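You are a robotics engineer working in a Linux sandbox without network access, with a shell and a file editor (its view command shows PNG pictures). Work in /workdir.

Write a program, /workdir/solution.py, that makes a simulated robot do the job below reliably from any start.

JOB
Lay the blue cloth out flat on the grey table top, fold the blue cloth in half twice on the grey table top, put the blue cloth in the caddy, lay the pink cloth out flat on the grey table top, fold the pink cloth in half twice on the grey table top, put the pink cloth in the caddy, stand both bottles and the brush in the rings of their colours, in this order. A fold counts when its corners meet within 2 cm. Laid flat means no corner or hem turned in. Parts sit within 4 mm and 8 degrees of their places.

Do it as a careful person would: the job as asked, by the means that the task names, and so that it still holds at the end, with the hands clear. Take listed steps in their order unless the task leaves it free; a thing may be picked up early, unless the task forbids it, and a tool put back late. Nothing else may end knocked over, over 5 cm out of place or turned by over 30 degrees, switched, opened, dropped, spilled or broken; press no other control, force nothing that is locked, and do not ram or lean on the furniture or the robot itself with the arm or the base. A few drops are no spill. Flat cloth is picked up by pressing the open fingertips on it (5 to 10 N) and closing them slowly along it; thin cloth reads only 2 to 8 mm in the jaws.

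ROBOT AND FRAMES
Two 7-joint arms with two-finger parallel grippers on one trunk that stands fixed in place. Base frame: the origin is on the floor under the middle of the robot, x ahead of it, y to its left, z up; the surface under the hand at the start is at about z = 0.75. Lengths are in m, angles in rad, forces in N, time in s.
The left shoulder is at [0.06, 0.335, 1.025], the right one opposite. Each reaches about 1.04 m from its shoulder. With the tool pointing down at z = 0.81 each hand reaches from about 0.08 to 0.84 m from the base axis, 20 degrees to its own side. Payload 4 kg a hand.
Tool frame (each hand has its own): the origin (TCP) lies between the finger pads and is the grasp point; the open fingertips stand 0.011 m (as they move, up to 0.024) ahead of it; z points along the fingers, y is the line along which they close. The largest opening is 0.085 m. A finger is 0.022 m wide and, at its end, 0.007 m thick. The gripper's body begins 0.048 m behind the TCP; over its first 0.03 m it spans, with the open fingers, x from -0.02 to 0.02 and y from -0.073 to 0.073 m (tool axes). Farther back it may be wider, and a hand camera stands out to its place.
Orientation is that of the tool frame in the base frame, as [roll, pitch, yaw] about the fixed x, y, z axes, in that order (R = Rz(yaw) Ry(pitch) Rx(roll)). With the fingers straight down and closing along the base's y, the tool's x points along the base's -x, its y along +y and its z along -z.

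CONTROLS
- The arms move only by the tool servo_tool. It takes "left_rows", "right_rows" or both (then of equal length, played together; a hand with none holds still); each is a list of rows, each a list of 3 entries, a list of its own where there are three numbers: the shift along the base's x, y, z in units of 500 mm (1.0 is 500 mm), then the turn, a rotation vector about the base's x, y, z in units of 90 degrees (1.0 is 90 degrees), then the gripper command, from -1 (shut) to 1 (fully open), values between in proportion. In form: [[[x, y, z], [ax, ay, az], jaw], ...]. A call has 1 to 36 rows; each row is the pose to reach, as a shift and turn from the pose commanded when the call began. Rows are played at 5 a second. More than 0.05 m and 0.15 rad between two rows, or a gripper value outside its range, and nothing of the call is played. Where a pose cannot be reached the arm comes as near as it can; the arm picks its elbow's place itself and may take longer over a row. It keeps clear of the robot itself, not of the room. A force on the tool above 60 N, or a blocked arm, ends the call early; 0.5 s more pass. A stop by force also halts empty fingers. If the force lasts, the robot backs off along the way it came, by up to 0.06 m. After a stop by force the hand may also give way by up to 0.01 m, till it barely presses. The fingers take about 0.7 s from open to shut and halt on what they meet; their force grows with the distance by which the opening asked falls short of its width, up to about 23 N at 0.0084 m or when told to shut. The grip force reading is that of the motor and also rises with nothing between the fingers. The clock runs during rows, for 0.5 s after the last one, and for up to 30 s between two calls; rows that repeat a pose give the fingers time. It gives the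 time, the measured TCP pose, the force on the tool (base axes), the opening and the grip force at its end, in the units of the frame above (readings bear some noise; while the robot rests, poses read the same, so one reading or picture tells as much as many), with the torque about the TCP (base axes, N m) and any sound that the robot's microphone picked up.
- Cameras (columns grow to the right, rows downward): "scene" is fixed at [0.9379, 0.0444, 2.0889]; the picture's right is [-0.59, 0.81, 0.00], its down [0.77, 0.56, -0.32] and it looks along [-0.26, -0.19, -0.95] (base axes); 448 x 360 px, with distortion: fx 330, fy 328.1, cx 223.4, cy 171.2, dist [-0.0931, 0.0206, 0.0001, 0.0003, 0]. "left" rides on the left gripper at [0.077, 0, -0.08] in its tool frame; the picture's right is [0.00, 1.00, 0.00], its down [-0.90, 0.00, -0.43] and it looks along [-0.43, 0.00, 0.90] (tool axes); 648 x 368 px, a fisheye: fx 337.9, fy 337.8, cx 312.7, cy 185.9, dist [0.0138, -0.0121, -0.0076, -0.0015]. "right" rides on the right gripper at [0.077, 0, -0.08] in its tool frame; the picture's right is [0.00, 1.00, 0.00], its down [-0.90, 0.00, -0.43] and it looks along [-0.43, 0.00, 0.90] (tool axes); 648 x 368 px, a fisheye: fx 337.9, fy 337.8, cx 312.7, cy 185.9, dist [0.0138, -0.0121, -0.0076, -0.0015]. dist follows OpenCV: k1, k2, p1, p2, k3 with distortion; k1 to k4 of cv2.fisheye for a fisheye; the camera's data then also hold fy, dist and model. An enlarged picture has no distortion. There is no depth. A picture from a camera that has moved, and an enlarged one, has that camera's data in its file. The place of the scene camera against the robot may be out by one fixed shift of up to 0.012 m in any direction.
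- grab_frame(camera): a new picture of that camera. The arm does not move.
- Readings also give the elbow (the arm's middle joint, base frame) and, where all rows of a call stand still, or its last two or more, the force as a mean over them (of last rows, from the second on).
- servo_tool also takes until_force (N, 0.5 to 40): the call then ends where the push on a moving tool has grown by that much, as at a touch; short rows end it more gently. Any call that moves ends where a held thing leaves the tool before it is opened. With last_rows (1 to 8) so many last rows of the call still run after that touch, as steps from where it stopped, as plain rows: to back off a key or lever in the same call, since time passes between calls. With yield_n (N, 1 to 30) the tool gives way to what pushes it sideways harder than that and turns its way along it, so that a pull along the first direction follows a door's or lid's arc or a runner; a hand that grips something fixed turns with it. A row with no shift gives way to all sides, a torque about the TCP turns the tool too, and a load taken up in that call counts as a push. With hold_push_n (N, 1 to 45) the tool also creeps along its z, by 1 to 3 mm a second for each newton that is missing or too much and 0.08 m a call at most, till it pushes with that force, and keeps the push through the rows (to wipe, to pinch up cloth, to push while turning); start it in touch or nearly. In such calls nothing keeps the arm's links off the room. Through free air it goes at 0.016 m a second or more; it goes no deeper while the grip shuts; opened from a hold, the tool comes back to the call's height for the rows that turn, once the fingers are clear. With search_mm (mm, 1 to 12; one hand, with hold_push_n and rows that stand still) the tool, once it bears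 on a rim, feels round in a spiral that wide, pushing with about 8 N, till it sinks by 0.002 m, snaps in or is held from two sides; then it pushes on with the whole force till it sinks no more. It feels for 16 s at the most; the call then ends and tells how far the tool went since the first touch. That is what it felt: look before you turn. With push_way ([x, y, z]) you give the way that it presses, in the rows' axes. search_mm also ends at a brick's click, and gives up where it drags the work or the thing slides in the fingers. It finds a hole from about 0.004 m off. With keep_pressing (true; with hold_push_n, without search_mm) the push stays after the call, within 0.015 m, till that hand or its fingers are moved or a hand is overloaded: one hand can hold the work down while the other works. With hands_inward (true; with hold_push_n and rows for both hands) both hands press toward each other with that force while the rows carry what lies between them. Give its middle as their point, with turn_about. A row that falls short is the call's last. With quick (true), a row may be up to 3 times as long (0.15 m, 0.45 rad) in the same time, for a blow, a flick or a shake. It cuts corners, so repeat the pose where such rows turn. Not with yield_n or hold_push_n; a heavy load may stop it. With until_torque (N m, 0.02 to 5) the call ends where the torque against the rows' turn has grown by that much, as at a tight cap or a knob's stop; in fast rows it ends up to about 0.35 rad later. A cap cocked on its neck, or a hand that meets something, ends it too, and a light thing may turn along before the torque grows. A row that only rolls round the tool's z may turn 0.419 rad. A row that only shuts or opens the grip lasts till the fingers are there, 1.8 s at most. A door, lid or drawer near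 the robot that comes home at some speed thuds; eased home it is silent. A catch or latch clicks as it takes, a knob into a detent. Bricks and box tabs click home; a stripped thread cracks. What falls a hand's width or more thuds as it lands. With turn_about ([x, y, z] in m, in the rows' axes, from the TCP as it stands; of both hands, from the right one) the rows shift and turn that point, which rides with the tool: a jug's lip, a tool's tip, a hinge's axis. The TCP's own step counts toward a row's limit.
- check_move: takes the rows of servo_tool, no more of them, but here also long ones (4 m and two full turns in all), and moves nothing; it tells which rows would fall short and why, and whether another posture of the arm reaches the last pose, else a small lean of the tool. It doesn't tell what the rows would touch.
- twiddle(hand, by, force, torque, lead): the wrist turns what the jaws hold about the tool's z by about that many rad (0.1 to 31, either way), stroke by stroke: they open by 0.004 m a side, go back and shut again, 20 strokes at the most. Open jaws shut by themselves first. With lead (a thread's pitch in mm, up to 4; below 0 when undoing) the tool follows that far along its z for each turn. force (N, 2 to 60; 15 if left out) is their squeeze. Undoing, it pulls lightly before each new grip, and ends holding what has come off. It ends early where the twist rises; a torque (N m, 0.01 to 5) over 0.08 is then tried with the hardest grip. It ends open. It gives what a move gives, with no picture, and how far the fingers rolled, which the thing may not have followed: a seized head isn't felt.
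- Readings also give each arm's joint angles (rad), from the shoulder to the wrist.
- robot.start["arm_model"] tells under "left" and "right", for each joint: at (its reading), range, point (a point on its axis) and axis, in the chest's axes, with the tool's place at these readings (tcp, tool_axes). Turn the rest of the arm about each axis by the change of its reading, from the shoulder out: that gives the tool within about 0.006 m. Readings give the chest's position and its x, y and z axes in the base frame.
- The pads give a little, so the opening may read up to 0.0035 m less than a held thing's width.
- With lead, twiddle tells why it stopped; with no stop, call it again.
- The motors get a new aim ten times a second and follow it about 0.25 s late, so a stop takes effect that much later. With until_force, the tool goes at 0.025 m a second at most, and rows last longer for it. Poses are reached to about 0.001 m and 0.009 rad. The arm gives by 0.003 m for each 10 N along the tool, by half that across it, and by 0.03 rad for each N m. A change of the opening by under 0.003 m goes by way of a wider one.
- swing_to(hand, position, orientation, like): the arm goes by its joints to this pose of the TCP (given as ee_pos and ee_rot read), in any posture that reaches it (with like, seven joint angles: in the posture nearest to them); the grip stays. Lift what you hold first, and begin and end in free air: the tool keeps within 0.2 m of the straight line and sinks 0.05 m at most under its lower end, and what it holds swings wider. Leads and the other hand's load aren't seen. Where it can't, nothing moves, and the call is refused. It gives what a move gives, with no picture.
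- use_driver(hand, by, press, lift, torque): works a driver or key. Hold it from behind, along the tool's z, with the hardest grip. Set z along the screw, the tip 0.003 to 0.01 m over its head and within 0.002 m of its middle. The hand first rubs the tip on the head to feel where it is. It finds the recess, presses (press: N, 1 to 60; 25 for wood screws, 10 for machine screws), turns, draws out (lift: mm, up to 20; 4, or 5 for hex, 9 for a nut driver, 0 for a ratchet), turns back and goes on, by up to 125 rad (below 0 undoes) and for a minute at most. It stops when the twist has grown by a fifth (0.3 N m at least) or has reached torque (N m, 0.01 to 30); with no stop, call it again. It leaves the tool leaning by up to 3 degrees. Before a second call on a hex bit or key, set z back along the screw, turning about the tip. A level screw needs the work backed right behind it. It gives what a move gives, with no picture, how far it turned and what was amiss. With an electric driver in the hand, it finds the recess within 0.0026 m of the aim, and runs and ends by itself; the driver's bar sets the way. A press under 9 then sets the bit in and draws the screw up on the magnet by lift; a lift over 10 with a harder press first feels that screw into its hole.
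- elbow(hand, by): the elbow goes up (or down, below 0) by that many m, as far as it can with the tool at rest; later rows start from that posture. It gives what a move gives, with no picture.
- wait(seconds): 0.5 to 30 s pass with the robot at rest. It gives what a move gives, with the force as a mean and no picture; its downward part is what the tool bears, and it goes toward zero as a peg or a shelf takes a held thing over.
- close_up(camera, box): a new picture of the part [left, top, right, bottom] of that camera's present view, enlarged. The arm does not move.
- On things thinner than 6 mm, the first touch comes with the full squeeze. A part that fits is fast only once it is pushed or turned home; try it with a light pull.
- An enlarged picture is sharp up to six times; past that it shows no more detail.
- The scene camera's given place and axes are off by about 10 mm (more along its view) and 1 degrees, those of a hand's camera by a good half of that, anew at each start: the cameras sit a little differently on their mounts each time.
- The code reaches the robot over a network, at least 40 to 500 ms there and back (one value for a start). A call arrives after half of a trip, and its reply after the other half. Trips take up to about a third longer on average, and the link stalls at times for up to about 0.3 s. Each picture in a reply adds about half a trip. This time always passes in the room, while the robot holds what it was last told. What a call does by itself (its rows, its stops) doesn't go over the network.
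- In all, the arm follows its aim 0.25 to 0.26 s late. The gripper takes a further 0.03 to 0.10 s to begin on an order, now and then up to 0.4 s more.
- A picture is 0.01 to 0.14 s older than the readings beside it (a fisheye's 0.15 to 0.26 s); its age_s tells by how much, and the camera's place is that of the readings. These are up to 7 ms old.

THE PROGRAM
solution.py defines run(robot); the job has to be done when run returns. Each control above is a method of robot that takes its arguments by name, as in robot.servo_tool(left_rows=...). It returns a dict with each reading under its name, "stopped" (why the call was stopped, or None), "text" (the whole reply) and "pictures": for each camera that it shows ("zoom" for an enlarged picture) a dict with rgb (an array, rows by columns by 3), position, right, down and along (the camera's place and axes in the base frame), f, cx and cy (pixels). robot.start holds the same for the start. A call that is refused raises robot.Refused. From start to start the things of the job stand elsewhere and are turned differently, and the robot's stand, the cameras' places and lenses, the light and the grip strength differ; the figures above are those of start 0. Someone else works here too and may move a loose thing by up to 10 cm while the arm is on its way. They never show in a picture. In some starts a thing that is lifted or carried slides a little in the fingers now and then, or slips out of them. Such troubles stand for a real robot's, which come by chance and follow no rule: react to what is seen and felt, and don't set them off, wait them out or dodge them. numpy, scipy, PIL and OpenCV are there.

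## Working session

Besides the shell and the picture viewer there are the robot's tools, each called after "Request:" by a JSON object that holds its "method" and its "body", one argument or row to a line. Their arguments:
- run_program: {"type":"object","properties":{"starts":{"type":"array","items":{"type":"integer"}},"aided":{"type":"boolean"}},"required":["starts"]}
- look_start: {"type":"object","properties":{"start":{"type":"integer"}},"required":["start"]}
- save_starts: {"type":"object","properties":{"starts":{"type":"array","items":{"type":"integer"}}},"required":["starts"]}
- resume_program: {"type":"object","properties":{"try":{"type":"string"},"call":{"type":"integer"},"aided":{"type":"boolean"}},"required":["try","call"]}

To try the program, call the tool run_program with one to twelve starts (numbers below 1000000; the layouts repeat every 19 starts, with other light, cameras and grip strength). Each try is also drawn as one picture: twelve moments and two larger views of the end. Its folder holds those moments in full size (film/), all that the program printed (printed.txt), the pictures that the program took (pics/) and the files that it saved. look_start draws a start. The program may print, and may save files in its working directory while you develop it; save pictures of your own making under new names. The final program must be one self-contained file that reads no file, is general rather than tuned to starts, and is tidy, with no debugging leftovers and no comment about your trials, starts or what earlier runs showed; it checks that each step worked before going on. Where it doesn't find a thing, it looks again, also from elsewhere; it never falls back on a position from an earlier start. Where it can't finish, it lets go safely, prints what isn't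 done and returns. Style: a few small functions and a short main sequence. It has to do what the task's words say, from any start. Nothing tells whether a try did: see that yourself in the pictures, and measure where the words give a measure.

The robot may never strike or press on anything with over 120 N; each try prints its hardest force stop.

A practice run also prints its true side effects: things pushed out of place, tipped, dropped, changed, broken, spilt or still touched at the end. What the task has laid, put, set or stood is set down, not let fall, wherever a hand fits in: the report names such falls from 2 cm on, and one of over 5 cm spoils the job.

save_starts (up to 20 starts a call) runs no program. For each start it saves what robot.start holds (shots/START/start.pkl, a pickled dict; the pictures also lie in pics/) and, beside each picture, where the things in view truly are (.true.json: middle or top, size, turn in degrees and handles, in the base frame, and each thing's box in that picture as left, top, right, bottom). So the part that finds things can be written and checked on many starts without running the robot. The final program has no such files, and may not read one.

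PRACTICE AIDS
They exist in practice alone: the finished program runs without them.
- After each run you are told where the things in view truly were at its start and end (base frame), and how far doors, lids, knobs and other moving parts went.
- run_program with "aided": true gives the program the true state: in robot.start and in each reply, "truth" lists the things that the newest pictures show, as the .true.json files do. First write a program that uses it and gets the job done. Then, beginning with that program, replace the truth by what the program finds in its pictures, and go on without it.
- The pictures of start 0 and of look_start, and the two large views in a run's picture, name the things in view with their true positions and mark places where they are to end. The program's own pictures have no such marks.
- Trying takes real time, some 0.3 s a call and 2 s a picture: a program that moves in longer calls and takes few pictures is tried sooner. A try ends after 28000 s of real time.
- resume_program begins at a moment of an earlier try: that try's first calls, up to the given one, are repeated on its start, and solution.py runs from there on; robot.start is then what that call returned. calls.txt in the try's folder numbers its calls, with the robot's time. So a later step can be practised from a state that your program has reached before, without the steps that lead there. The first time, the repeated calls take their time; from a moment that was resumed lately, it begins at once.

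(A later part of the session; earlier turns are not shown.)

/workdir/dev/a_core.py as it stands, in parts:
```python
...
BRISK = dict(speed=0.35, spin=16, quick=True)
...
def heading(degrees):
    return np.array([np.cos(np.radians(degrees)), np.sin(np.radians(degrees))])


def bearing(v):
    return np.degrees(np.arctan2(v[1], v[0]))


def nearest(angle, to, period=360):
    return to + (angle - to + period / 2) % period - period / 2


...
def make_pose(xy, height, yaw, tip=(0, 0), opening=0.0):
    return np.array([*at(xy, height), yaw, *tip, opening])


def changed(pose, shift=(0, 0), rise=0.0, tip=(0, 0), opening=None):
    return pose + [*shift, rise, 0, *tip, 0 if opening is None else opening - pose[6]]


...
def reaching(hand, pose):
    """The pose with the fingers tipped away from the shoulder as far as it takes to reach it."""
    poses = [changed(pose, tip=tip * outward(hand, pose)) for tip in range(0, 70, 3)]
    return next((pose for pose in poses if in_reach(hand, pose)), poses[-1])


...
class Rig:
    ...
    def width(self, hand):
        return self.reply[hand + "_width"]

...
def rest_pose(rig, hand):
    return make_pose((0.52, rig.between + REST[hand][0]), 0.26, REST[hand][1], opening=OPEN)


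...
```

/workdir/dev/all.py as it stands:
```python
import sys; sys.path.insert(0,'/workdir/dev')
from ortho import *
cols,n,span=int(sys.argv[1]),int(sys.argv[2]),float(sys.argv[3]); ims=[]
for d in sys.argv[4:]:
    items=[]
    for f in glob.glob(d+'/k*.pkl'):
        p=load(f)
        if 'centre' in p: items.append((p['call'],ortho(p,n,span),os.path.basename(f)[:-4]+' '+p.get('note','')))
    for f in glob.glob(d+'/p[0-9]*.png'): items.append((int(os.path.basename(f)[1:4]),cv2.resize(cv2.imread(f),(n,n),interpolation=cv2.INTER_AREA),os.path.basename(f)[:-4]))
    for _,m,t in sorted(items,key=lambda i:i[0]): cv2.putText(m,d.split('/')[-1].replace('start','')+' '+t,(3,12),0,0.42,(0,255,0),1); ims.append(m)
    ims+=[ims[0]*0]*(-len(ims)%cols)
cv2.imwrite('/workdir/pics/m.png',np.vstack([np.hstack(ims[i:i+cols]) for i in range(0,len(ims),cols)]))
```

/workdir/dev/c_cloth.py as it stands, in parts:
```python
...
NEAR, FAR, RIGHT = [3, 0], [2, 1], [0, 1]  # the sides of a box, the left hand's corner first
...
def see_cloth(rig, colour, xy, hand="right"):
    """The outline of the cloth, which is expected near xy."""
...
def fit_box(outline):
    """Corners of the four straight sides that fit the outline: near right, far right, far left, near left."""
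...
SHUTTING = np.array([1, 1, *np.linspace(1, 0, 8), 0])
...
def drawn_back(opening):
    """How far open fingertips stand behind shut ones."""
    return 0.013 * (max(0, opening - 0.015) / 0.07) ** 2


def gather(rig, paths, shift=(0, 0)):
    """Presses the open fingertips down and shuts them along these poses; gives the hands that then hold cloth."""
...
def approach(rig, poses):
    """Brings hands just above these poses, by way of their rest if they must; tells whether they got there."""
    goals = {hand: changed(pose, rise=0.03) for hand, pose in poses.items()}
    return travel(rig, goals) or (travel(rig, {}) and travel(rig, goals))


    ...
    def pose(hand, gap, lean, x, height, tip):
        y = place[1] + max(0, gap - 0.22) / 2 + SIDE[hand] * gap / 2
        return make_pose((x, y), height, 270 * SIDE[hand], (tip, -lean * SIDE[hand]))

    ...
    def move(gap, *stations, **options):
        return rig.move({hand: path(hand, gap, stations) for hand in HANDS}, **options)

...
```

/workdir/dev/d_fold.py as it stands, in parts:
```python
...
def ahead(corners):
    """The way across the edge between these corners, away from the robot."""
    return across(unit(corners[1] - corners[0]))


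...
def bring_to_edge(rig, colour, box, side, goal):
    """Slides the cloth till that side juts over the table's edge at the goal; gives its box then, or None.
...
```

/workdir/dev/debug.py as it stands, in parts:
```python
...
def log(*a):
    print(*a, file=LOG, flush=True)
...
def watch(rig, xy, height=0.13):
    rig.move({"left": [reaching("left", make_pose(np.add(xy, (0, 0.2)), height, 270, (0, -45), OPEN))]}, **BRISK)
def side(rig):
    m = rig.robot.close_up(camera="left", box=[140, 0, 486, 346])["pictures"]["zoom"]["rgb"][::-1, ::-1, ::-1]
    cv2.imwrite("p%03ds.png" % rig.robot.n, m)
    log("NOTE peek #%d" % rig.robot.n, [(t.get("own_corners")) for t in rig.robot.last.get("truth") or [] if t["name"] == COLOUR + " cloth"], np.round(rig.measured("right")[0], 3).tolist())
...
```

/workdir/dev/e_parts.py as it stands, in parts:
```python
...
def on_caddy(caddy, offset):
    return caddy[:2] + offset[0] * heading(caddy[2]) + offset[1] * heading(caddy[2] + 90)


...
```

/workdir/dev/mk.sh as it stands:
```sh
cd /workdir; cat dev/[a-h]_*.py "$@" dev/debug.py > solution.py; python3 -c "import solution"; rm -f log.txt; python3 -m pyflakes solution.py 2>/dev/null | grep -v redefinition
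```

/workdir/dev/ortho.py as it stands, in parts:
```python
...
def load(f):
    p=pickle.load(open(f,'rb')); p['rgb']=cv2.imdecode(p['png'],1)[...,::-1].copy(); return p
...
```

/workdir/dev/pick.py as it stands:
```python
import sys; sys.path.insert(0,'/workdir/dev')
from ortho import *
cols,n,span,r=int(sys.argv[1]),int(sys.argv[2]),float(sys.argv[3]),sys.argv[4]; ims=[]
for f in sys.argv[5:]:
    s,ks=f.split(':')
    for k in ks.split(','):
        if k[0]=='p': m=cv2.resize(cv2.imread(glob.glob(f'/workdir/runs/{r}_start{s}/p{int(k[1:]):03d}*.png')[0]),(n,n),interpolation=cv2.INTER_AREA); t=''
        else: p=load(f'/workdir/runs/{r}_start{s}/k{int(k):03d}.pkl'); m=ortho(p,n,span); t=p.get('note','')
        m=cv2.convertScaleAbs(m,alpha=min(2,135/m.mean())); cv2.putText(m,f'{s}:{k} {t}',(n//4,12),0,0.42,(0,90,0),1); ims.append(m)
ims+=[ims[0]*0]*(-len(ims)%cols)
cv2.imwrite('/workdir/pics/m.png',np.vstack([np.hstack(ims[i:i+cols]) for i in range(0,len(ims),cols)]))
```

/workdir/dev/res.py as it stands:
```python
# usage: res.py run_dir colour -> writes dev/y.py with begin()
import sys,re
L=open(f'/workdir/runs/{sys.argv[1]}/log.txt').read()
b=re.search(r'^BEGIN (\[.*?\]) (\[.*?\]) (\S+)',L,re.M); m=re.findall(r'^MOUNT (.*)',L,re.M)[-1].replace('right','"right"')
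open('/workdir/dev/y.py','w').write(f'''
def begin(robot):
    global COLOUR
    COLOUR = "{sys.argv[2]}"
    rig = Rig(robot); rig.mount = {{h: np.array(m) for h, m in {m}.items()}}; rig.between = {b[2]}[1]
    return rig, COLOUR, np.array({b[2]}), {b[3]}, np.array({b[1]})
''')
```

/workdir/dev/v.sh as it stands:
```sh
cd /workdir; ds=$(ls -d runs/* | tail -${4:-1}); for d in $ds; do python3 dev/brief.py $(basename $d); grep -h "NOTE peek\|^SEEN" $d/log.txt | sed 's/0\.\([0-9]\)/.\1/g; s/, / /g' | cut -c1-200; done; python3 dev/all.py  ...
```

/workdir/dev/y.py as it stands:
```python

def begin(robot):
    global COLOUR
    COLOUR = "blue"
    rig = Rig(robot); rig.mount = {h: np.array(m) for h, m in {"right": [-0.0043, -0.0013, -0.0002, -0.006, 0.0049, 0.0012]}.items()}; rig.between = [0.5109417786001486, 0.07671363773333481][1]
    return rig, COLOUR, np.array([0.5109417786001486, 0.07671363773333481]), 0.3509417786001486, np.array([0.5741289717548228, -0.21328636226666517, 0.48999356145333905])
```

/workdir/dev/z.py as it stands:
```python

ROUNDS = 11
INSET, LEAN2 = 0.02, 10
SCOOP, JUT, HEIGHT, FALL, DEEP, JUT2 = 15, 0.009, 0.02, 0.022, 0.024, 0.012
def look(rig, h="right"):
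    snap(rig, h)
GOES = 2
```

View /workdir/pics/m.png

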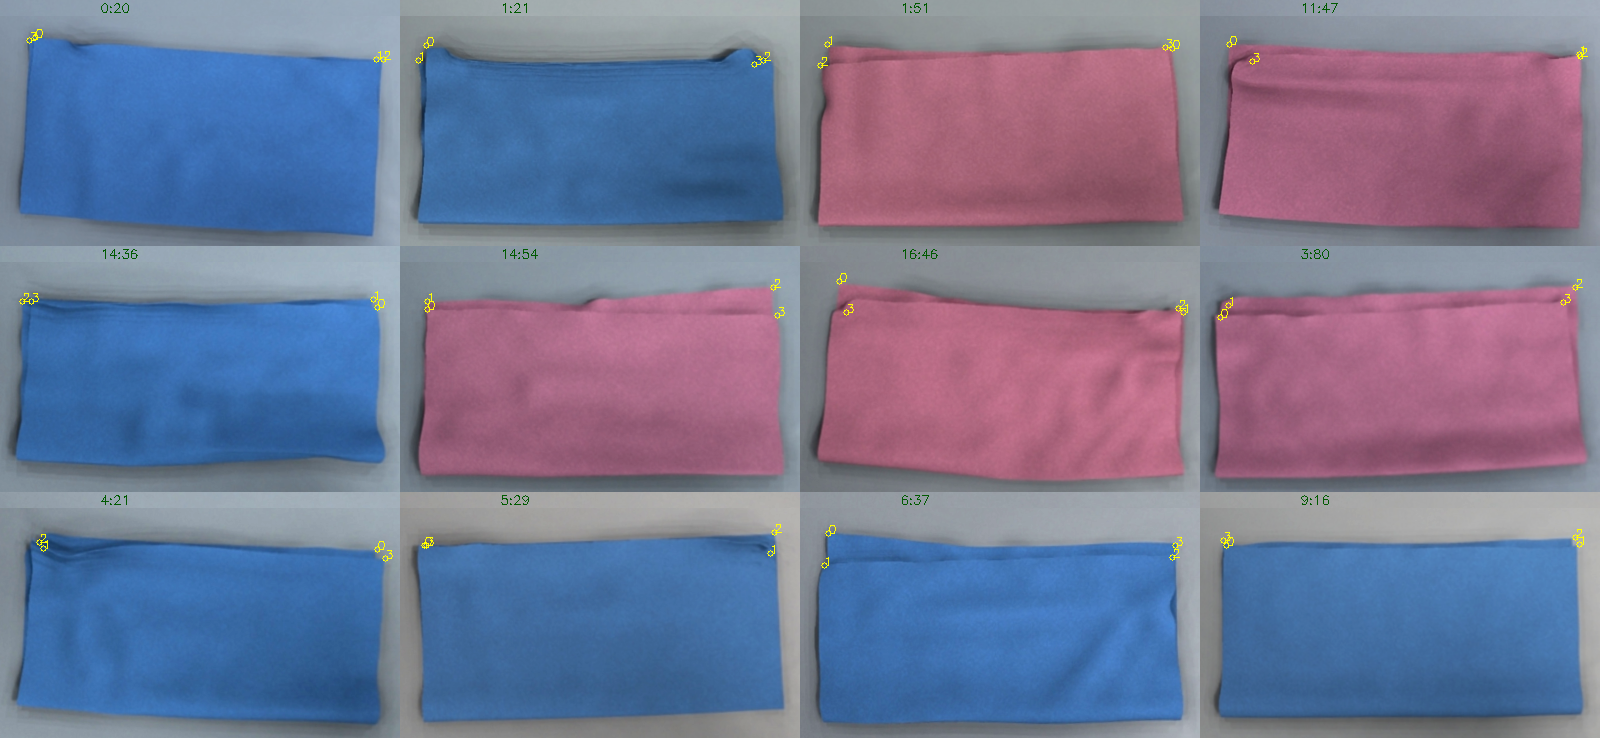

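```bash
cd /workdir; for a in "14 054" "16 046" "6 037" "0 020" "1 021" "9 016"; do set -- $a; grep "^SEEN\|NOTE peek" runs/068_start$1/log.txt | grep -B2 "SEEN k$2" | sed 's/0\.\([0-9]\)/.\1/g; s/, / /g' | cut -c1-220; echo; done; python3 dev/pick.py 5 330 0.3 068 14:53,p366,54 1:20,21 16:45,46 6:36,p230,37
```

```text
SEEN k053 #361 t=802 pink cover 1.01 [[266 260 260 262] [7 1 1 1] 5] [[.344 .208 .751] [.608 .199 .751] [.609 -.062 .756] [.349 -.051 .76]] .98 .76
NOTE peek #366 [[[.584 .197 .781] [.607 .198 .751] [.618 -.061 .756] [.584 -.063 .783]]] [.584 -.043 .771]
SEEN k054 #372 t=828 pink cover .53 [[139 263 129 272] [1 4 1 3] 5] [[.601 .198 .755] [.607 .198 .751] [.618 -.062 .753] [.597 -.065 .752]] .51 .765

SEEN k045 #318 t=735 pink cover 1.01 [[256 260 266 263] [3 1 2 3] 4] [[.661 .249 .751] [.657 -.011 .751] [.391 -.015 .75] [.394 .249 .747]] .98 .76
NOTE peek #323 [[[.678 .246 .751] [.655 -.012 .751] [.629 -.009 .781] [.636 .243 .769]]] [.63 .007 .769]
SEEN k046 #328 t=756 pink cover .51 [[125 263 134 271] [8 0 3 4] 8] [[.678 .246 .751] [.655 -.012 .751] [.658 -.008 .76] [.655 .241 .761]] .5 .764

SEEN k036 #225 t=499 blue cover 1.01 [[265 259 260 261] [5 1 1 8] 6] [[.658 .176 .754] [.404 .157 .761] [.396 -.089 .759] [.659 -.084 .753]] .96 .761
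NOTE peek #230 [[[.668 .175 .753] [.633 .176 .781] [.636 -.08 .782] [.659 -.085 .753]]] [.636 -.063 .771]
SEEN k037 #235 t=521 blue cover .53 [[130 265 136 271] [2 2 6 4] 6] [[.668 .175 .753] [.644 .178 .751] [.65 -.083 .752] [.659 -.085 .753]] .51 .764

SEEN k019 #109 t=262 blue cover 1.02 [[262 260 264 264] [6 1 2 5] 5] [[.345 .103 .748] [.345 -.16 .75] [.61 -.164 .751] [.61 .101 .754]] .99 .759
NOTE peek #114 [[[.584 .099 .78] [.585 -.163 .784] [.609 -.165 .751] [.624 .1 .755]]] [.585 -.144 .77]
SEEN k020 #119 t=287 blue cover .51 [[130 262 131 264] [2 0 0 2] 2] [[.625 .096 .754] [.609 -.16 .752] [.609 -.165 .751] [.623 .1 .754]] .5 .762

SEEN k020 #119 t=283 blue cover .99 [[254 260 259 262] [5 1 1 1] 5] [[.296 .103 .758] [.557 .099 .754] [.55 -.162 .76] [.291 -.156 .745]] .97 .76
NOTE peek #124 [[[.53 .099 .779] [.549 .102 .754] [.55 -.158 .76] [.529 -.148 .782]]] [.53 -.145 .77]
SEEN k021 #129 t=306 blue cover .48 [[122 261 120 270] [3 2 1 2] 12] [[.56 .096 .753] [.549 .102 .754] [.549 -.157 .76] [.546 -.15 .765]] .47 .767

SEEN k015 #89 t=231 blue cover 1.02 [[258 260 264 265] [2 1 2 2] 2] [[.341 .112 .754] [.342 -.155 .745] [.608 -.151 .751] [.607 .112 .751]] 1.0 .754
NOTE peek #94 [[[.584 .112 .783] [.582 -.145 .787] [.607 -.15 .751] [.605 .113 .751]]] [.582 -.131 .771]
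SEEN k016 #99 t=256 blue cover .51 [[129 264 130 268] [2 3 1 1] 3] [[.601 .112 .752] [.602 -.153 .753] [.607 -.15 .751] [.605 .114 .751]] .51 .761
```

View /workdir/pics/m.png

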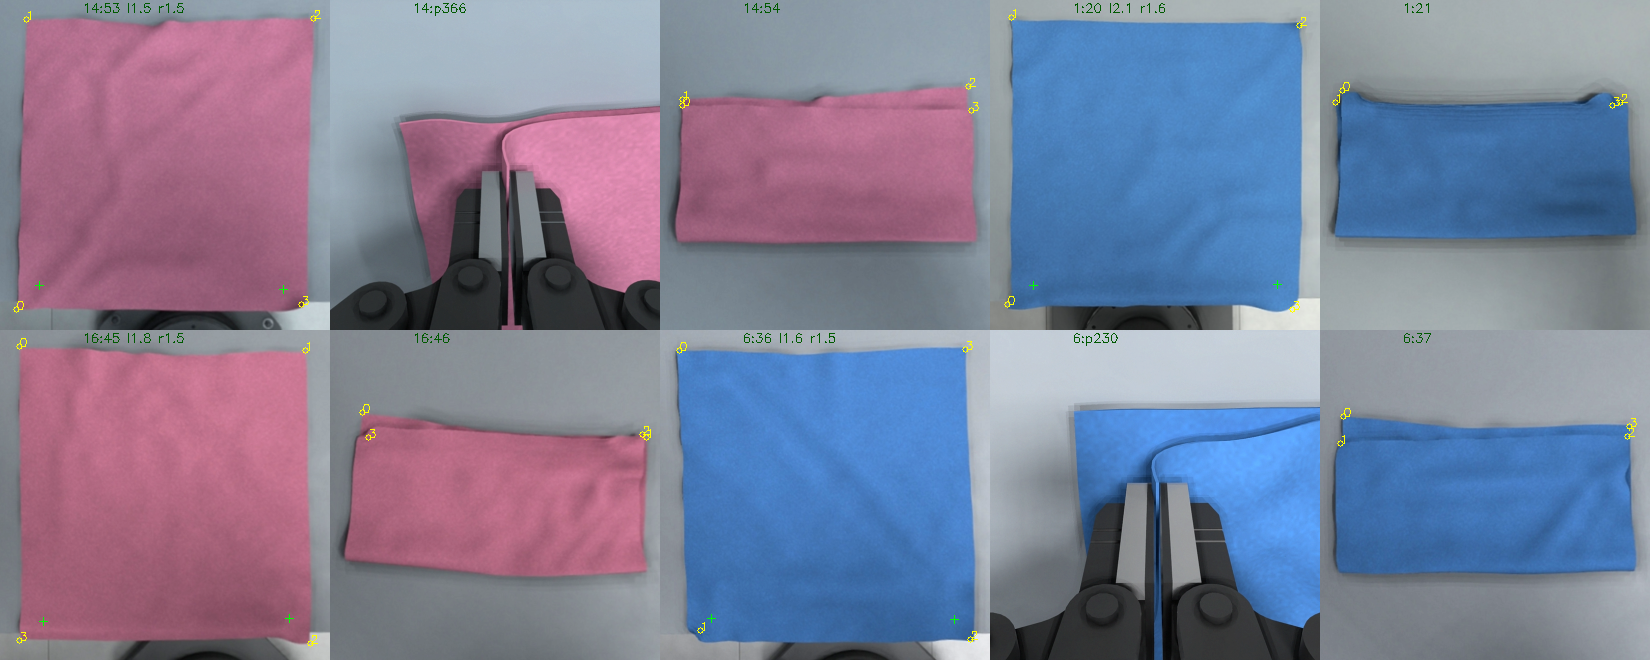

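```bash
cd /workdir; cat > dev/land.py <<'E'
import sys,re,glob,numpy as np
np.set_printoptions(linewidth=200,suppress=True)
P=r'\[\[[^\[\]]*\], \[[^\[\]]*\], \[[^\[\]]*\], \[[^\[\]]*\]\]'
R={}
for n in sys.argv[1:]:
  for d in sorted(glob.glob(f'/workdir/runs/{n}*')):
    pk=None;tip={}
    for l in open(d+'/log.txt'):
        w=l.split()
        if len(w)>8 and w[3]=='lay': tip[w[4]]=np.array(list(map(float,w[5:8])))*1000
        m=re.findall(P,l) if l.startswith(('SEEN','NOTE peek')) else None
        c=np.array(eval(m[-1]))*1000 if m else None
        if l.startswith('NOTE peek'): pk=c
        if l.startswith('SEEN'):
            if pk is not None and c is not None and tip:
                cov=float(w[6]); kind='SQ' if cov>.8 else 'F1' if cov>.4 else 'F2'
                for i in np.flatnonzero(pk[:,0]-prev[:,0]>70):
                    h=min(tip,key=lambda h:abs(tip[h][1]-pk[i,1])); s=np.array([1,1 if h=='left' else -1,1])
                    R.setdefault(kind,[]).append(np.r_[(pk[i]-tip[h])*s,(c[i]-tip[h])[:2]*s[:2],c[i,2]-750,prev[i,2]-750])
            pk=None;tip={};prev=c
for k,v in R.items():
    v=np.array(v); print(k,len(v),'held xyz, landed xy z, z before'); print(' med',np.median(v,0).round(1),'sd',v.std(0).round(1)); print(' ',' '.join('%.0f>%.0f'%(a,b) for a,b in sorted(v[:,[2,3]].tolist())))
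E
python3 dev/land.py 068
```

```text
SQ 80 held xyz, landed xy z, z before
 med [ 0. 19. 11. 15. 21.  3.  2.] sd [5.4 7.5 8.1 8.9 7.2 3.8 5.4]
  -16>-33 -14>3 -12>-2 -9>1 -5>7 -5>44 -4>8 -4>17 -3>15 -3>22 -3>27 -1>18 -1>36 0>6 0>9 2>8 4>19 5>3 6>13 7>12 7>12 7>15 7>15 7>22 7>24 8>13 8>15 8>17 9>13 9>14 9>14 9>16 10>8 10>11 10>14 10>14 10>15 10>16 11>10 11>13 11>13 11>13 11>14 11>14 11>14 11>14 11>14 11>14 11>15 11>15 11>16 11>16 11>20 11>22 12>14 12>15 12>15 12>16 12>16 13>14 13>15 13>16 13>19 13>20 14>14 14>15 14>16 14>18 14>18 15>12 16>17 17>25 18>24 18>26 19>28 20>25 21>26 21>30 24>25 26>26
F1 48 held xyz, landed xy z, z before
 med [ 0.  18.  11.  17.5 18.5  4.   1. ] sd [0.9 3.6 5.  5.3 3.9 4.5 5.5]
  -5>27 -1>16 -1>19 -1>26 0>18 4>23 8>18 9>13 9>17 9>29 10>12 10>13 10>13 10>14 10>14 10>14 10>18 10>18 10>40 11>12 11>12 11>14 11>15 11>16 11>17 11>20 11>27 12>14 12>14 12>18 12>18 12>20 13>12 13>16 13>18 13>19 14>16 14>17 14>25 15>20 16>16 16>16 16>20 16>24 17>17 17>20 17>22 17>22
F2 48 held xyz, landed xy z, z before
 med [ 0. 18. 10. 25. 19.  4.  2.] sd [1.6 5.4 4.1 5.8 5.5 3.9 3.6]
  -5>8 -5>24 3>17 3>18 4>15 6>15 6>18 6>21 7>16 7>21 7>22 8>16 8>19 8>21 8>22 8>26 8>27 9>25 9>30 9>31 9>31 9>31 10>18 10>18 10>20 10>20 10>25 10>27 10>27 10>28 10>28 10>31 11>17 11>18 11>20 11>24 11>27 11>32 11>32 12>26 12>28 12>28 12>34 13>29 13>30 15>30 16>26 17>29
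```

```bash
cd /workdir; cat > dev/stw.py <<'E'
import sys,re,glob,numpy as np
P=r'\[\[[^\[\]]*\], \[[^\[\]]*\], \[[^\[\]]*\], \[[^\[\]]*\]\]'
for n in sys.argv[1:]:
  for d in sorted(glob.glob(f'/workdir/runs/{n}*')):
    S=[];w=None
    for l in open(d+'/log.txt'):
        if l.startswith('WIDTHS'): w=[round(1000*x,1) for x in eval(l[7:])]
        if l.startswith(('SEEN','NOTE peek')):
            m=re.findall(P,l); S.append((l[0],np.array(eval(m[-1]))*1000 if m else None))
            if [s[0] for s in S[-4:]]==list('SNNS') and S[-4][1] is not None:
                a=S[-4][1]; f=lambda c,R=np.eye(2):'-' if c is None else ' '.join('%3.0f,%3.0f'%tuple(v) for v in (c-c.mean(0))[:,:2]@R-(a-a.mean(0))[:,:2])
                R=np.array([[0,-1],[1,0]])
                print(d[-7:],l.split()[1],w,'|',f(S[-3][1]),'|',f(S[-2][1],R),'|',f(S[-1][1],R))
E
python3 dev/stw.py 068
```

```text
_start0 k026 [3.1] |   2, -1  -2,  1  -1,  0   1,  0 |   8,  2  -6, -1  -4, -2   3,  0 |   8,  2  -6, -1  -4, -2   2,  0
_start0 k073 [8.1] |   0, -0   0, -0  -0,  0  -0,  0 |  38, 34 -38,-42 -28,-50  28, 58 |  37, 35 -38,-42 -29,-50  29, 58
_start1 k027 [2.5] |   2,  2   1,  0  -3, -4   1,  1 |   5,  5  -3, -5  -9, -8   6,  7 |   6,  5  -3, -5  -9, -8   6,  7
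_start1 k057 [3.2] |   1, -0   1,  3  -0, -1  -1, -1 |  -1, -0   8,  6   4,  0 -11, -6 |  -0, -0   8,  6   4,  0 -12, -6
start11 k027 [2.2] |   2, -0   2, -0  -4, -0   1,  1 |   2, -2   6,  4 -14, -2   6,  0 |   2, -1   6,  3 -14, -2   5,  1
start11 k053 [2.6] |  -1,  0   2,  1  -0, -1  -0,  0 |  -4, -8   6,  9  -3,  1   2, -1 |  -4, -8   6,  9  -4,  1   2, -1
start14 k025 [8.0] |   0,  0   1, -1  -1,  0   0,  0 |  34, 46  32, 52 -48,-67 -18,-30 |  33, 46  32, 52 -48,-68 -18,-30
start14 k042 [2.7] |   0,  0   0,  0  -2, -2   0,  0 |  -4, -0   0,  2   2,  2   1, -4 |  -4, -0   1,  2   2,  2   2, -4
start14 k060 [2.3] |   1, -1   1, -0  -1, -0  -0,  2 |   1, -9   5, -5  -8, -0   2, 15 |   0, -8   4, -6  -6, -0   2, 14
start14 k077 [8.4] |  -0, -0  -0,  0  -0,  0   1, -0 |  38, -8 -20,-32 -20,-48   2, 88 |  38, -8 -20,-32 -20,-48   3, 88
start16 k035 [2.6] |  -3, -2   1,  0   1,  0   1,  1 | -10, -5   2,  2   6,  2   2,  0 | -10, -5   2,  2   6,  2   2,  1
start16 k053 [2.4] |  -0,  0  -0, -1   0,  0   0,  0 |   0, -3 -14, -5   4,  5   9,  2 |  -0, -3 -12, -5   4,  5   8,  2
_start3 k026 [2.9] |   0, -0   0, -0   0, -0   0,  1 |   3, -1   1,  3  -6, -2   2,  0 |   3, -1   2,  3  -6, -2   2,  0
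_start3 k055 [8.9] |   0,  0   0,  0  -1,  0   0,  0 |  29, 38  38, 56 -31,-53 -35,-41 |  29, 38  38, 56 -31,-53 -35,-41
_start3 k086 [2.6] |   0,  1   0, -0   0, -0   0, -0 |  -4, -9   6, -6  -2,  3   2, 13 |  -5, -9   5, -6  -2,  3   2, 13
_start4 k027 [8.4] |   0,  0  -1, -1   0,  0   0,  0 | -11,-10 -12,-14  18, 16   6,  8 | -10,-10 -12,-14  18, 16   6,  8
_start4 k042 [10.3] |   0,  1  -1, -0   0, -0   0, -0 | -42,-69 -22,-49  34, 70  30, 49 | -41,-70 -22,-50  34, 70  29, 50
_start5 k035 [2.4] |   1, -0  -0,  0  -1, -0   1,  0 |   2, -3   6,  4  -6,  1  -2, -2 |   1, -3   5,  4  -5,  0  -2, -2
_start6 k026 [9.0] |   0, -0   0, -0   0,  0   0,  0 |  29, 60  13, 60 -32,-62 -10,-60 |  28, 60  12, 61 -30,-62 -10,-60
_start6 k043 [9.4] |   0, -0  -1, -0   0,  0   1,  0 | -19,-52  31,114  10,-20 -21,-42 | -19,-52  30,114  10,-20 -21,-42
_start8 k029 [8.4] |  -0,  0   1,  0  -0,  0  -0,  0 |  42,-14 -27,-54 -24,-62  10,130 |  42,-14 -27,-54 -24,-62   9,130
_start8 k057 [2.4] |  -0, -0  -0, -0   2,  0  -1,  0 |  -4,-10   2,  8   4,  5  -2, -2 |  -3,-10   2,  7   4,  5  -2, -2
_start9 k022 [8.4] |   0,  0  -0,  0   0,  0  -0,  0 |  21, 57  35, 57 -37,-60 -19,-53 |  22, 57  34, 57 -36,-60 -19,-53
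```

```bash
cd /workdir; python3 dev/res.py 068_start14 blue; cat > dev/x.py <<'E'
def run(robot):
    rig, colour, place, front, caddy = begin(robot)
    h = "right"; O = 0.036
    box = fit_box(see_cloth(rig, colour, np.array([front + 0.19, 0])))
    way = ahead(box[FAR])
    clamp = make_pose(box[FAR].mean(axis=0) - (O + 0.01) * way, 0.003, bearing(way) - 90)
    path = [changed(clamp, o / 2 * way, opening=o) for o in O * SHUTTING]
    approach(rig, {h: path[0]}); gather(rig, {h: path}); look(rig)
    rig.move({h: [changed(rig.pose[h], -0.015 * way, 0.05), changed(rig.pose[h], -0.04 * way, 0.11)]}, speed=0.1); look(rig)
    stations = ((0.2, 0.14), (0.14, 0.12), (0.07, 0.105), (-0.005, 0.035), (-0.02, 0.012))
    rig.move({h: [reaching(h, make_pose(on_caddy(caddy, (0.082, side)), height, nearest(caddy[2], -180, 180))) for side, height in stations]}, speed=0.1)
    look(rig)
    rig.move({h: [changed(rig.pose[h], rise=-0.01)]}, until_force=2, speed=0.01)
    p, way = rig.pose[h], heading(caddy[2] - 90)
    rig.move({h: [changed(p, o / 2 * way, -drawn_back(o), opening=o) for o in O * SHUTTING[::-1]]}, hold_push_n=4); look(rig)
    rig.move({h: [changed(rig.pose[h], rise=0.05)]}, speed=0.05)
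    see_cloth(rig, colour, on_caddy(caddy, (0.082, 0)))
E
sh dev/mk.sh dev/z.py dev/y.py dev/x.py
```

```text
(no output)
```

Request:
{"method": "resume_program", "body": {
  "try": "068_start14",
  "call": 130,
  "aided": true
}}

```text
start 14: the program ran to its end; ended at 313 s after 19 calls; force stops 0; side effects: none; picture: runs/069_start14/film.png
truly, at the start (base frame, m): blue cloth middle [0.448, 0.39, 0.767], its own corners [[0.469, 0.42, 0.75], [0.461, 0.337, 0.761], [0.494, 0.379, 0.771], [0.503, 0.508, 0.751]], 30% lying open; grey table top top [0.75, 0.05, 0.75], turned 90.0 degrees; caddy top [0.572, -0.215, 0.754], turned -90.0 degrees; pink cloth middle [0.718, 0.288, 0.767], its own corners [[0.655, 0.356, 0.751], [0.69, 0.27, 0.751], [0.825, 0.217, 0.751], [0.811, 0.322, 0.754]], 24% lying open; spray bottle middle [0.409, -0.465, 0.81], turned 55.0 degrees; polish bottle middle [0.475, -0.488, 0.795], turned -49.0 degrees; dusting brush middle [0.533, -0.412, 0.798], turned 164.0 degrees; panel caddy middle [0.572, -0.238, 0.77], turned -90.0 degrees
truly, at the end (base frame, m): blue cloth middle [0.663, -0.134, 0.771], its own corners [[0.601, -0.079, 0.751], [0.606, -0.116, 0.769], [0.601, -0.266, 0.755], [0.595, -0.074, 0.751]], 34% lying open; grey table top top [0.75, 0.05, 0.75], turned 90.0 degrees; caddy top [0.572, -0.215, 0.754], turned -90.0 degrees; pink cloth middle [0.617, 0.499, 0.765], its own corners [[0.534, 0.506, 0.751], [0.589, 0.462, 0.753], [0.667, 0.469, 0.751], [0.728, 0.545, 0.755]], 23% lying open; spray bottle middle [0.409, -0.465, 0.81], turned 55.0 degrees; polish bottle middle [0.475, -0.488, 0.795], turned -49.0 degrees; dusting brush middle [0.533, -0.412, 0.798], turned 164.0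 degrees; panel caddy middle [0.572, -0.238, 0.77], turned -90.0 degrees
```

```bash
cd /workdir; sh dev/v.sh 3 400 0.24
```

```text
069_start14 
  blue t=286 #3:26{F2 10/8} w2.1 1#19:35
SEEN k000 #3 t=286 blue cover .26 [[132 131 131 135] [1 2 2 2] 2] [[.609 -.067 .752] [.608 -.067 .753] [.603 -.068 .757] [.609 -.074 .751]] .26 .768
NOTE peek #7 [[[.607 -.066 .752] [.607 -.067 .752] [.597 -.05 .769] [.607 -.073 .751]]] [.565 -.004 .766]
NOTE peek #9 [[[.599 -.066 .752] [.599 -.068 .76] [.554 -.052 .882] [.598 -.072 .751]]] [.525 -.004 .876]
NOTE peek #11 [[[.597 -.075 .751] [.601 -.114 .768] [.604 -.262 .769] [.591 -.07 .751]]] [.654 -.234 .763]
NOTE peek #14 [[[.601 -.079 .751] [.605 -.115 .77] [.601 -.265 .755] [.595 -.074 .751]]] [.656 -.251 .754]
SEEN k001 #19 t=312 blue cover .35 [[94 171 168 193] [1 0 28 5] 24] [[.601 -.079 .751] [.606 -.116 .769] [.601 -.266 .755] [.595 -.074 .751]] .34 .796
```

View /workdir/pics/m.png

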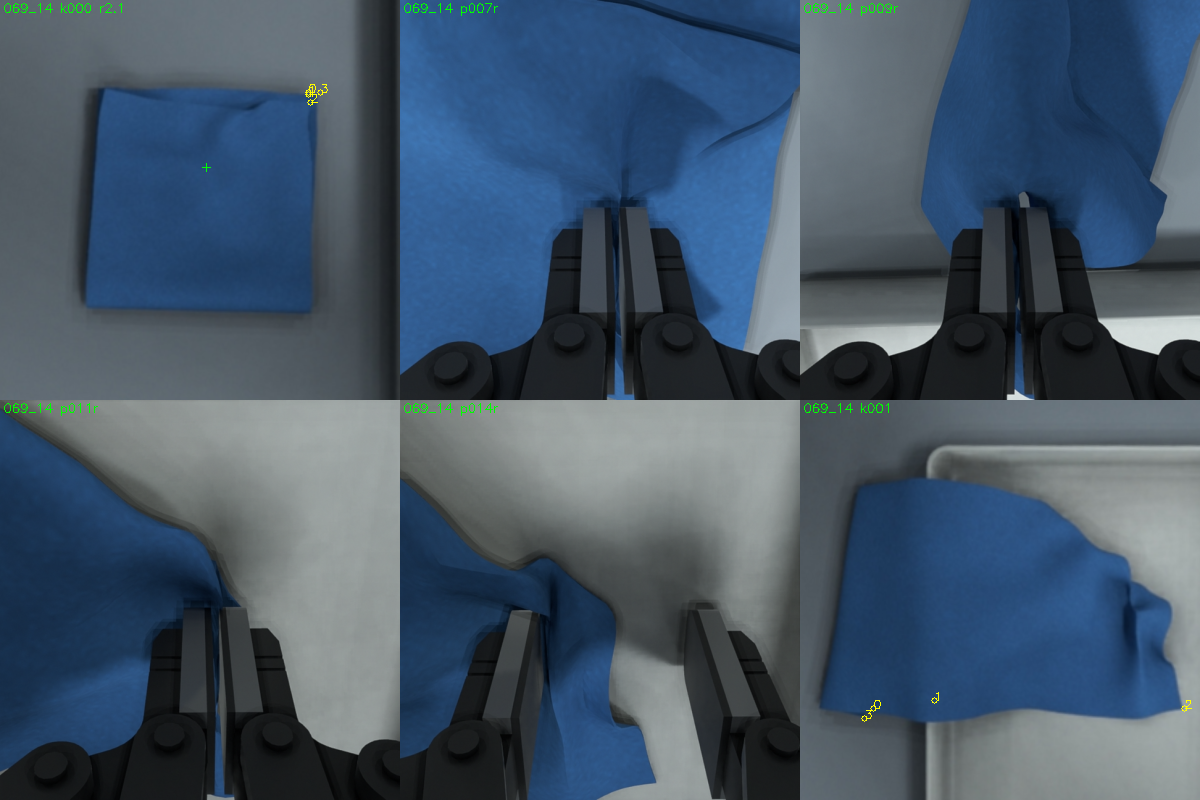

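```bash
cd /workdir; ls runs/068_start2/film | head -20; python3 - <<'E'
import pickle,cv2,glob,numpy as np
s=pickle.load(open('/workdir/shots/2/start.pkl','rb')); print(s['arm_model']['right'])
m=cv2.imread('/workdir/runs/068_start2/film.png'); print(m.shape)
cv2.imwrite('/workdir/pics/m.png',m[-m.shape[0]*2//5:])
E
```

```text
00_0s.png
01_20s.png
02_44s.png
03_61s.png
04_88s.png
05_118s.png
06_156s.png
07_206s.png
08_267s.png
09_323s.png
10_408s.png
11_491s.png
{'at': [0.30875, 0.37245, -0.34837, 1.34635, 0.12549, 1.44426, 2.49076], 'range': [[-3.05433, 3.05433], [-2.19911, 2.19911], [-3.05433, 3.05433], [0.03491, 2.53073], [-3.05433, 3.05433], [-2.04204, 2.04204], [-3.05433, 3.05433]], 'point': [[0.06, -0.33, -0.1284], [0.0616, -0.3351, 0.0], [0.1365, -0.3179, 0.196], [0.2057, -0.2896, 0.3927], [0.3664, -0.1592, 0.3672], [0.4499, -0.0954, 0.3538], [0.4498, -0.0953, 0.1864]], 'axis': [[0.0, 0.0, 1.0], [-0.3038, 0.9527, 0.0], [-0.3467, -0.1106, -0.9314], [-0.5885, 0.7989, 0.1242], [-0.7892, -0.601, 0.1262], [-0.6059, 0.7956, 0.0001], [0.0, -0.0001, 1.0]], 'slides': [False, False, False, False, False, False, False], 'tcp': [0.4498, -0.0952, 0.0443], 'tool_axes': [[-1.0, 0.0, 0.0], [0.0, 1.0, 0.0001], [0.0, 0.0001, -1.0]]}
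(1000, 1280, 3)
```

View /workdir/pics/m.png

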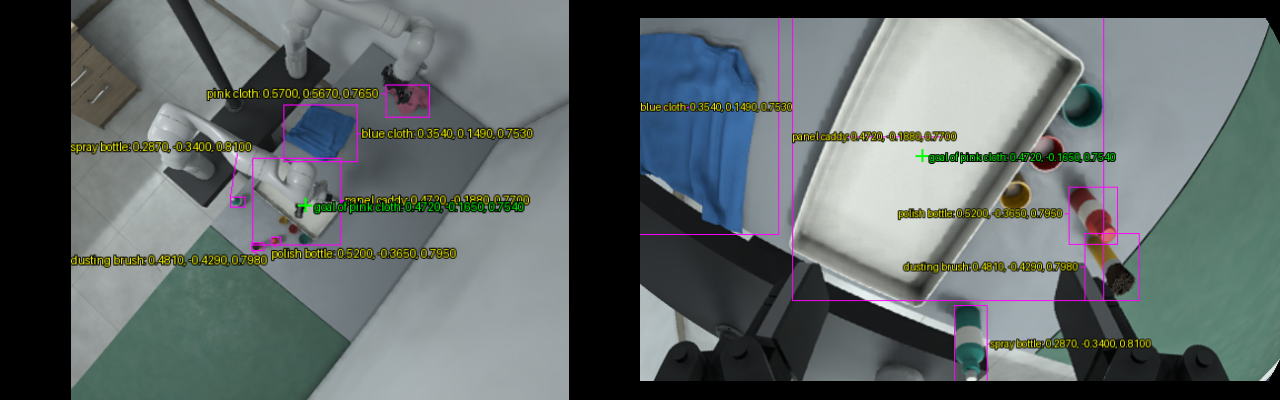

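```bash
cd /workdir; grep -h -B4 "NOTE front" runs/068_start{2,5,4}/log.txt | cut -c1-220; cat > dev/x.py <<'E'
def run(robot):
    global SCOOP
    rig, colour, place, front, caddy = begin(robot)
    h = "right"
    box = fit_box(see_cloth(rig, colour, np.array([front + 0.19, 0])))
    box = bring_to_edge(rig, colour, box, NEAR, np.array([front - 0.017, 0.03]))
    way = ahead(box[NEAR]); SCOOP = 30
    clamp = make_pose((front + 0.009, box[NEAR].mean(axis=0)[1]), 0.002, bearing(way) - 270)
    def pose(opening, tilt):
        return changed(clamp, -opening / 2 * heading(tilt)[0] * way, - opening / 2 * heading(tilt)[1], tilt * way, opening)
    approach(rig, {h: pose(0.04, 30)}); watch(rig, clamp[:2], 0.06)
    rig.move({h: [pose(0.04, 30)]}, speed=0.05)
    rig.move({h: [rig.pose[h]] * 4}, hold_push_n=9); side(rig)
    for part in ([(0.034, 30), (0.028, 30), (0.022, 30), (0.017, 30), (0.013, 30), (0.013, 30)], [(0.012, 23), (0.011, 16), (0.010, 9), (0.009, 3), (0.005, 0), (0, 0), (0, 0)]):
        dz = rig.pose[h][2] - pose(rig.pose[h][6], 30)[2]
        rig.move({h: [changed(pose(*p), rise=dz) for p in part]}, hold_push_n=9); side(rig)
    log("WIDTHS", [rig.width(h)])
    rig.move({h: [changed(rig.pose[h], 0.012 * way, 0.05)]}, speed=0.05); side(rig); look(rig)
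    rig.move({"left": [changed(rig.pose["left"], (0, 0.1), 0.1), rest_pose(rig, "left")]}, **BRISK)
    c = rig.pose[h][:2] + 0.085 * way
    path = [make_pose(c - 0.085 * heading(a), 0.055, -270 + a) for a in range(0, 91, 10)]
    rig.move({h: path}, speed=0.1); look(rig)
    stations = ((0.16, 0.06), (0.06, 0.055), (-0.03, 0.035), (-0.045, 0.014))
    rig.move({h: [reaching(h, make_pose(on_caddy(caddy, (-0.082, side_)), height, nearest(caddy[2], -180, 180))) for side_, height in stations]}, speed=0.1)
    look(rig)
    p = changed(rig.pose["right"], opening=0.022)
    rig.move({"right": [p, p, p, changed(p, rise=0.05)]}, speed=0.05)
    see_cloth(rig, colour, on_caddy(caddy, (-0.082, 0)))
E
sh dev/mk.sh dev/z.py dev/y.py dev/x.py
```

```text
caddy_in (pic) -> [0.4695, -0.1623, 0.346]
   #7 t=10 w11 travel right 0.215 -0.060 0.774 -90 0 0 0.000 miss 1 w 0.0001 F [0.3, 0.7, 0.1] q 0.9 0.5 -0.2 2.3 0.3 0.4 0.2 elb -0.18  
   #8 t=14 w14 feel_front right 0.515 -0.060 0.744 -90 0 0 0.000 miss 276 w 0.0001 F [-0.1, 0.5, 0.5] q 0.8 0.6 -0.2 2.3 0.3 0.3 0.3 elb -0.16 NOTOK in row 2 (right hand): the force on the tool changed by as much as was 
   #9 t=16 w16 feel_front right 0.239 -0.061 0.743 -90 -0 0 0.000 miss 1 w 0.0001 F [-3.8, -0.2, 1.7] q 0.8 0.6 -0.2 2.3 0.3 0.3 0.3 elb -0.16  
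NOTE front 0.2454 3.8
--
   #7 t=13 w12 travel right 0.215 -0.060 0.774 -90 0 0 0.000 miss 1 w 0.0 F [-0.3, 0.8, -0.3] q 0.8 0.5 -0.3 2.3 0.4 0.4 0.1 elb -0.19  
   #7 t=13 w12 travel left 0.520 0.314 1.010 250 0 0 0.085 miss 0 w 0.0853 F [-0.1, 0.4, -0.2] q 0.8 0.6 1.4 1.5 -0.6 1.5 -0.7 elb 0.15  
   #8 t=19 w16 feel_front right 0.515 -0.060 0.744 -90 0 0 0.000 miss 226 w 0.0 F [1.1, 0.0, 0.0] q 0.6 0.6 -0.3 2.2 0.4 0.4 0.3 elb -0.18 NOTOK in row 3 (right hand): the force on the tool changed by as much as was a
   #9 t=21 w19 feel_front right 0.289 -0.061 0.743 -90 -0 0 0.000 miss 1 w 0.0 F [-5.1, 0.3, 0.9] q 0.6 0.6 -0.3 2.2 0.4 0.4 0.3 elb -0.18  
NOTE front 0.2952 5.1
--
   #7 t=13 w12 travel right 0.215 -0.060 0.774 -90 0 0 0.000 miss 3 w 0.0 F [-0.4, 0.5, -1.2] q 0.6 0.5 -0.5 2.3 0.6 0.5 -0.1 elb -0.20  
   #7 t=13 w12 travel left 0.520 0.200 1.010 250 0 0 0.085 miss 2 w 0.0851 F [0.7, 0.9, -0.4] q 0.9 0.6 1.2 1.4 -0.6 1.5 -1.0 elb 0.14  
   #8 t=19 w16 feel_front right 0.515 -0.060 0.744 -90 0 0 0.000 miss 221 w 0.0 F [-1.6, -0.7, -0.1] q 0.5 0.7 -0.5 2.1 0.7 0.5 0.0 elb -0.21 NOTOK in row 4 (right hand): the force on the tool changed by as much as was a
   #9 t=21 w18 feel_front right 0.294 -0.062 0.744 -90 0 -0 0.000 miss 1 w 0.0 F [-4.4, -0.6, 1.1] q 0.5 0.7 -0.5 2.1 0.7 0.5 0.0 elb -0.21  
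NOTE front 0.2999 4.4
```

Request:
{"method": "resume_program", "body": {
  "try": "068_start14",
  "call": 130,
  "aided": true
}}

```text
start 14: the program ran to its end; ended at 352 s after 37 calls; force stops 0; side effects: none; picture: runs/070_start14/film.png
truly, at the start (base frame, m): blue cloth middle [0.448, 0.39, 0.767], its own corners [[0.469, 0.42, 0.75], [0.461, 0.337, 0.761], [0.494, 0.379, 0.771], [0.503, 0.508, 0.751]], 30% lying open; grey table top top [0.75, 0.05, 0.75], turned 90.0 degrees; caddy top [0.572, -0.215, 0.754], turned -90.0 degrees; pink cloth middle [0.718, 0.288, 0.767], its own corners [[0.655, 0.356, 0.751], [0.69, 0.27, 0.751], [0.825, 0.217, 0.751], [0.811, 0.322, 0.754]], 24% lying open; spray bottle middle [0.409, -0.465, 0.81], turned 55.0 degrees; polish bottle middle [0.475, -0.488, 0.795], turned -49.0 degrees; dusting brush middle [0.533, -0.412, 0.798], turned 164.0 degrees; panel caddy middle [0.572, -0.238, 0.77], turned -90.0 degrees
truly, at the end (base frame, m): blue cloth middle [0.401, 0.023, 0.753], its own corners [[0.464, -0.036, 0.752], [0.464, -0.037, 0.753], [0.458, -0.038, 0.756], [0.465, -0.043, 0.751]], 27% lying open; grey table top top [0.75, 0.05, 0.75], turned 90.0 degrees; caddy top [0.572, -0.215, 0.754], turned -90.0 degrees; pink cloth middle [0.617, 0.499, 0.765], its own corners [[0.534, 0.506, 0.751], [0.589, 0.462, 0.753], [0.667, 0.469, 0.751], [0.728, 0.545, 0.755]], 23% lying open; spray bottle middle [0.409, -0.465, 0.81], turned 55.0 degrees; polish bottle middle [0.475, -0.488, 0.795], turned -49.0 degrees; dusting brush middle [0.533, -0.412, 0.798], turned 164.0 degrees; panel caddy middle [0.572, -0.238, 0.77], turned -90.0 degrees
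```

```bash
cd /workdir; sh dev/v.sh 5 330 0.24
```

```text
070_start14 
  blue t=286 #3:26{F2 10/8} 1#10:26{F2 10/9} (j-3 1h0) !#11 travel r m35  Sr !#14 travel r m37  !#16 run r m67  !#21 run r m22  w0.1 3#37:26{F2 10/9}
SEEN k000 #3 t=286 blue cover .26 [[132 130 132 135] [1 2 1 3] 2] [[.609 -.067 .752] [.608 -.067 .753] [.603 -.068 .757] [.609 -.074 .751]] .26 .768
SEEN k001 #10 t=301 blue cover .26 [[133 131 130 133] [3 3 3 3] 3] [[.464 -.036 .752] [.464 -.037 .753] [.458 -.038 .756] [.465 -.043 .751]] .27 .761
NOTE peek #18 [[[.464 -.036 .752] [.464 -.037 .753] [.458 -.038 .756] [.465 -.043 .751]]] [.35 .025 .797]
NOTE peek #20 [[[.464 -.036 .752] [.464 -.037 .753] [.458 -.038 .756] [.465 -.043 .751]]] [.362 .028 .79]
NOTE peek #22 [[[.464 -.036 .752] [.464 -.037 .753] [.458 -.038 .756] [.465 -.043 .751]]] [.364 .028 .771]
NOTE peek #24 [[[.464 -.036 .752] [.464 -.037 .753] [.458 -.038 .756] [.465 -.043 .751]]] [.377 .027 .822]
NOTE peek #24 [[[.464 -.036 .752] [.464 -.037 .753] [.458 -.038 .756] [.465 -.043 .751]]] [.377 .027 .822]
NOTE peek #27 [[[.464 -.036 .752] [.464 -.037 .753] [.458 -.038 .756] [.465 -.043 .751]]] [.462 -.059 .805]
NOTE peek #29 [[[.464 -.036 .752] [.464 -.037 .753] [.458 -.038 .756] [.465 -.043 .751]]] [.493 -.257 .763]
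SEEN k003 #37 t=352 blue cover .26 [[134 132 128 133] [2 3 2 3] 2] [[.464 -.036 .752] [.464 -.037 .753] [.458 -.038 .756] [.465 -.043 .751]] .27 .761
```

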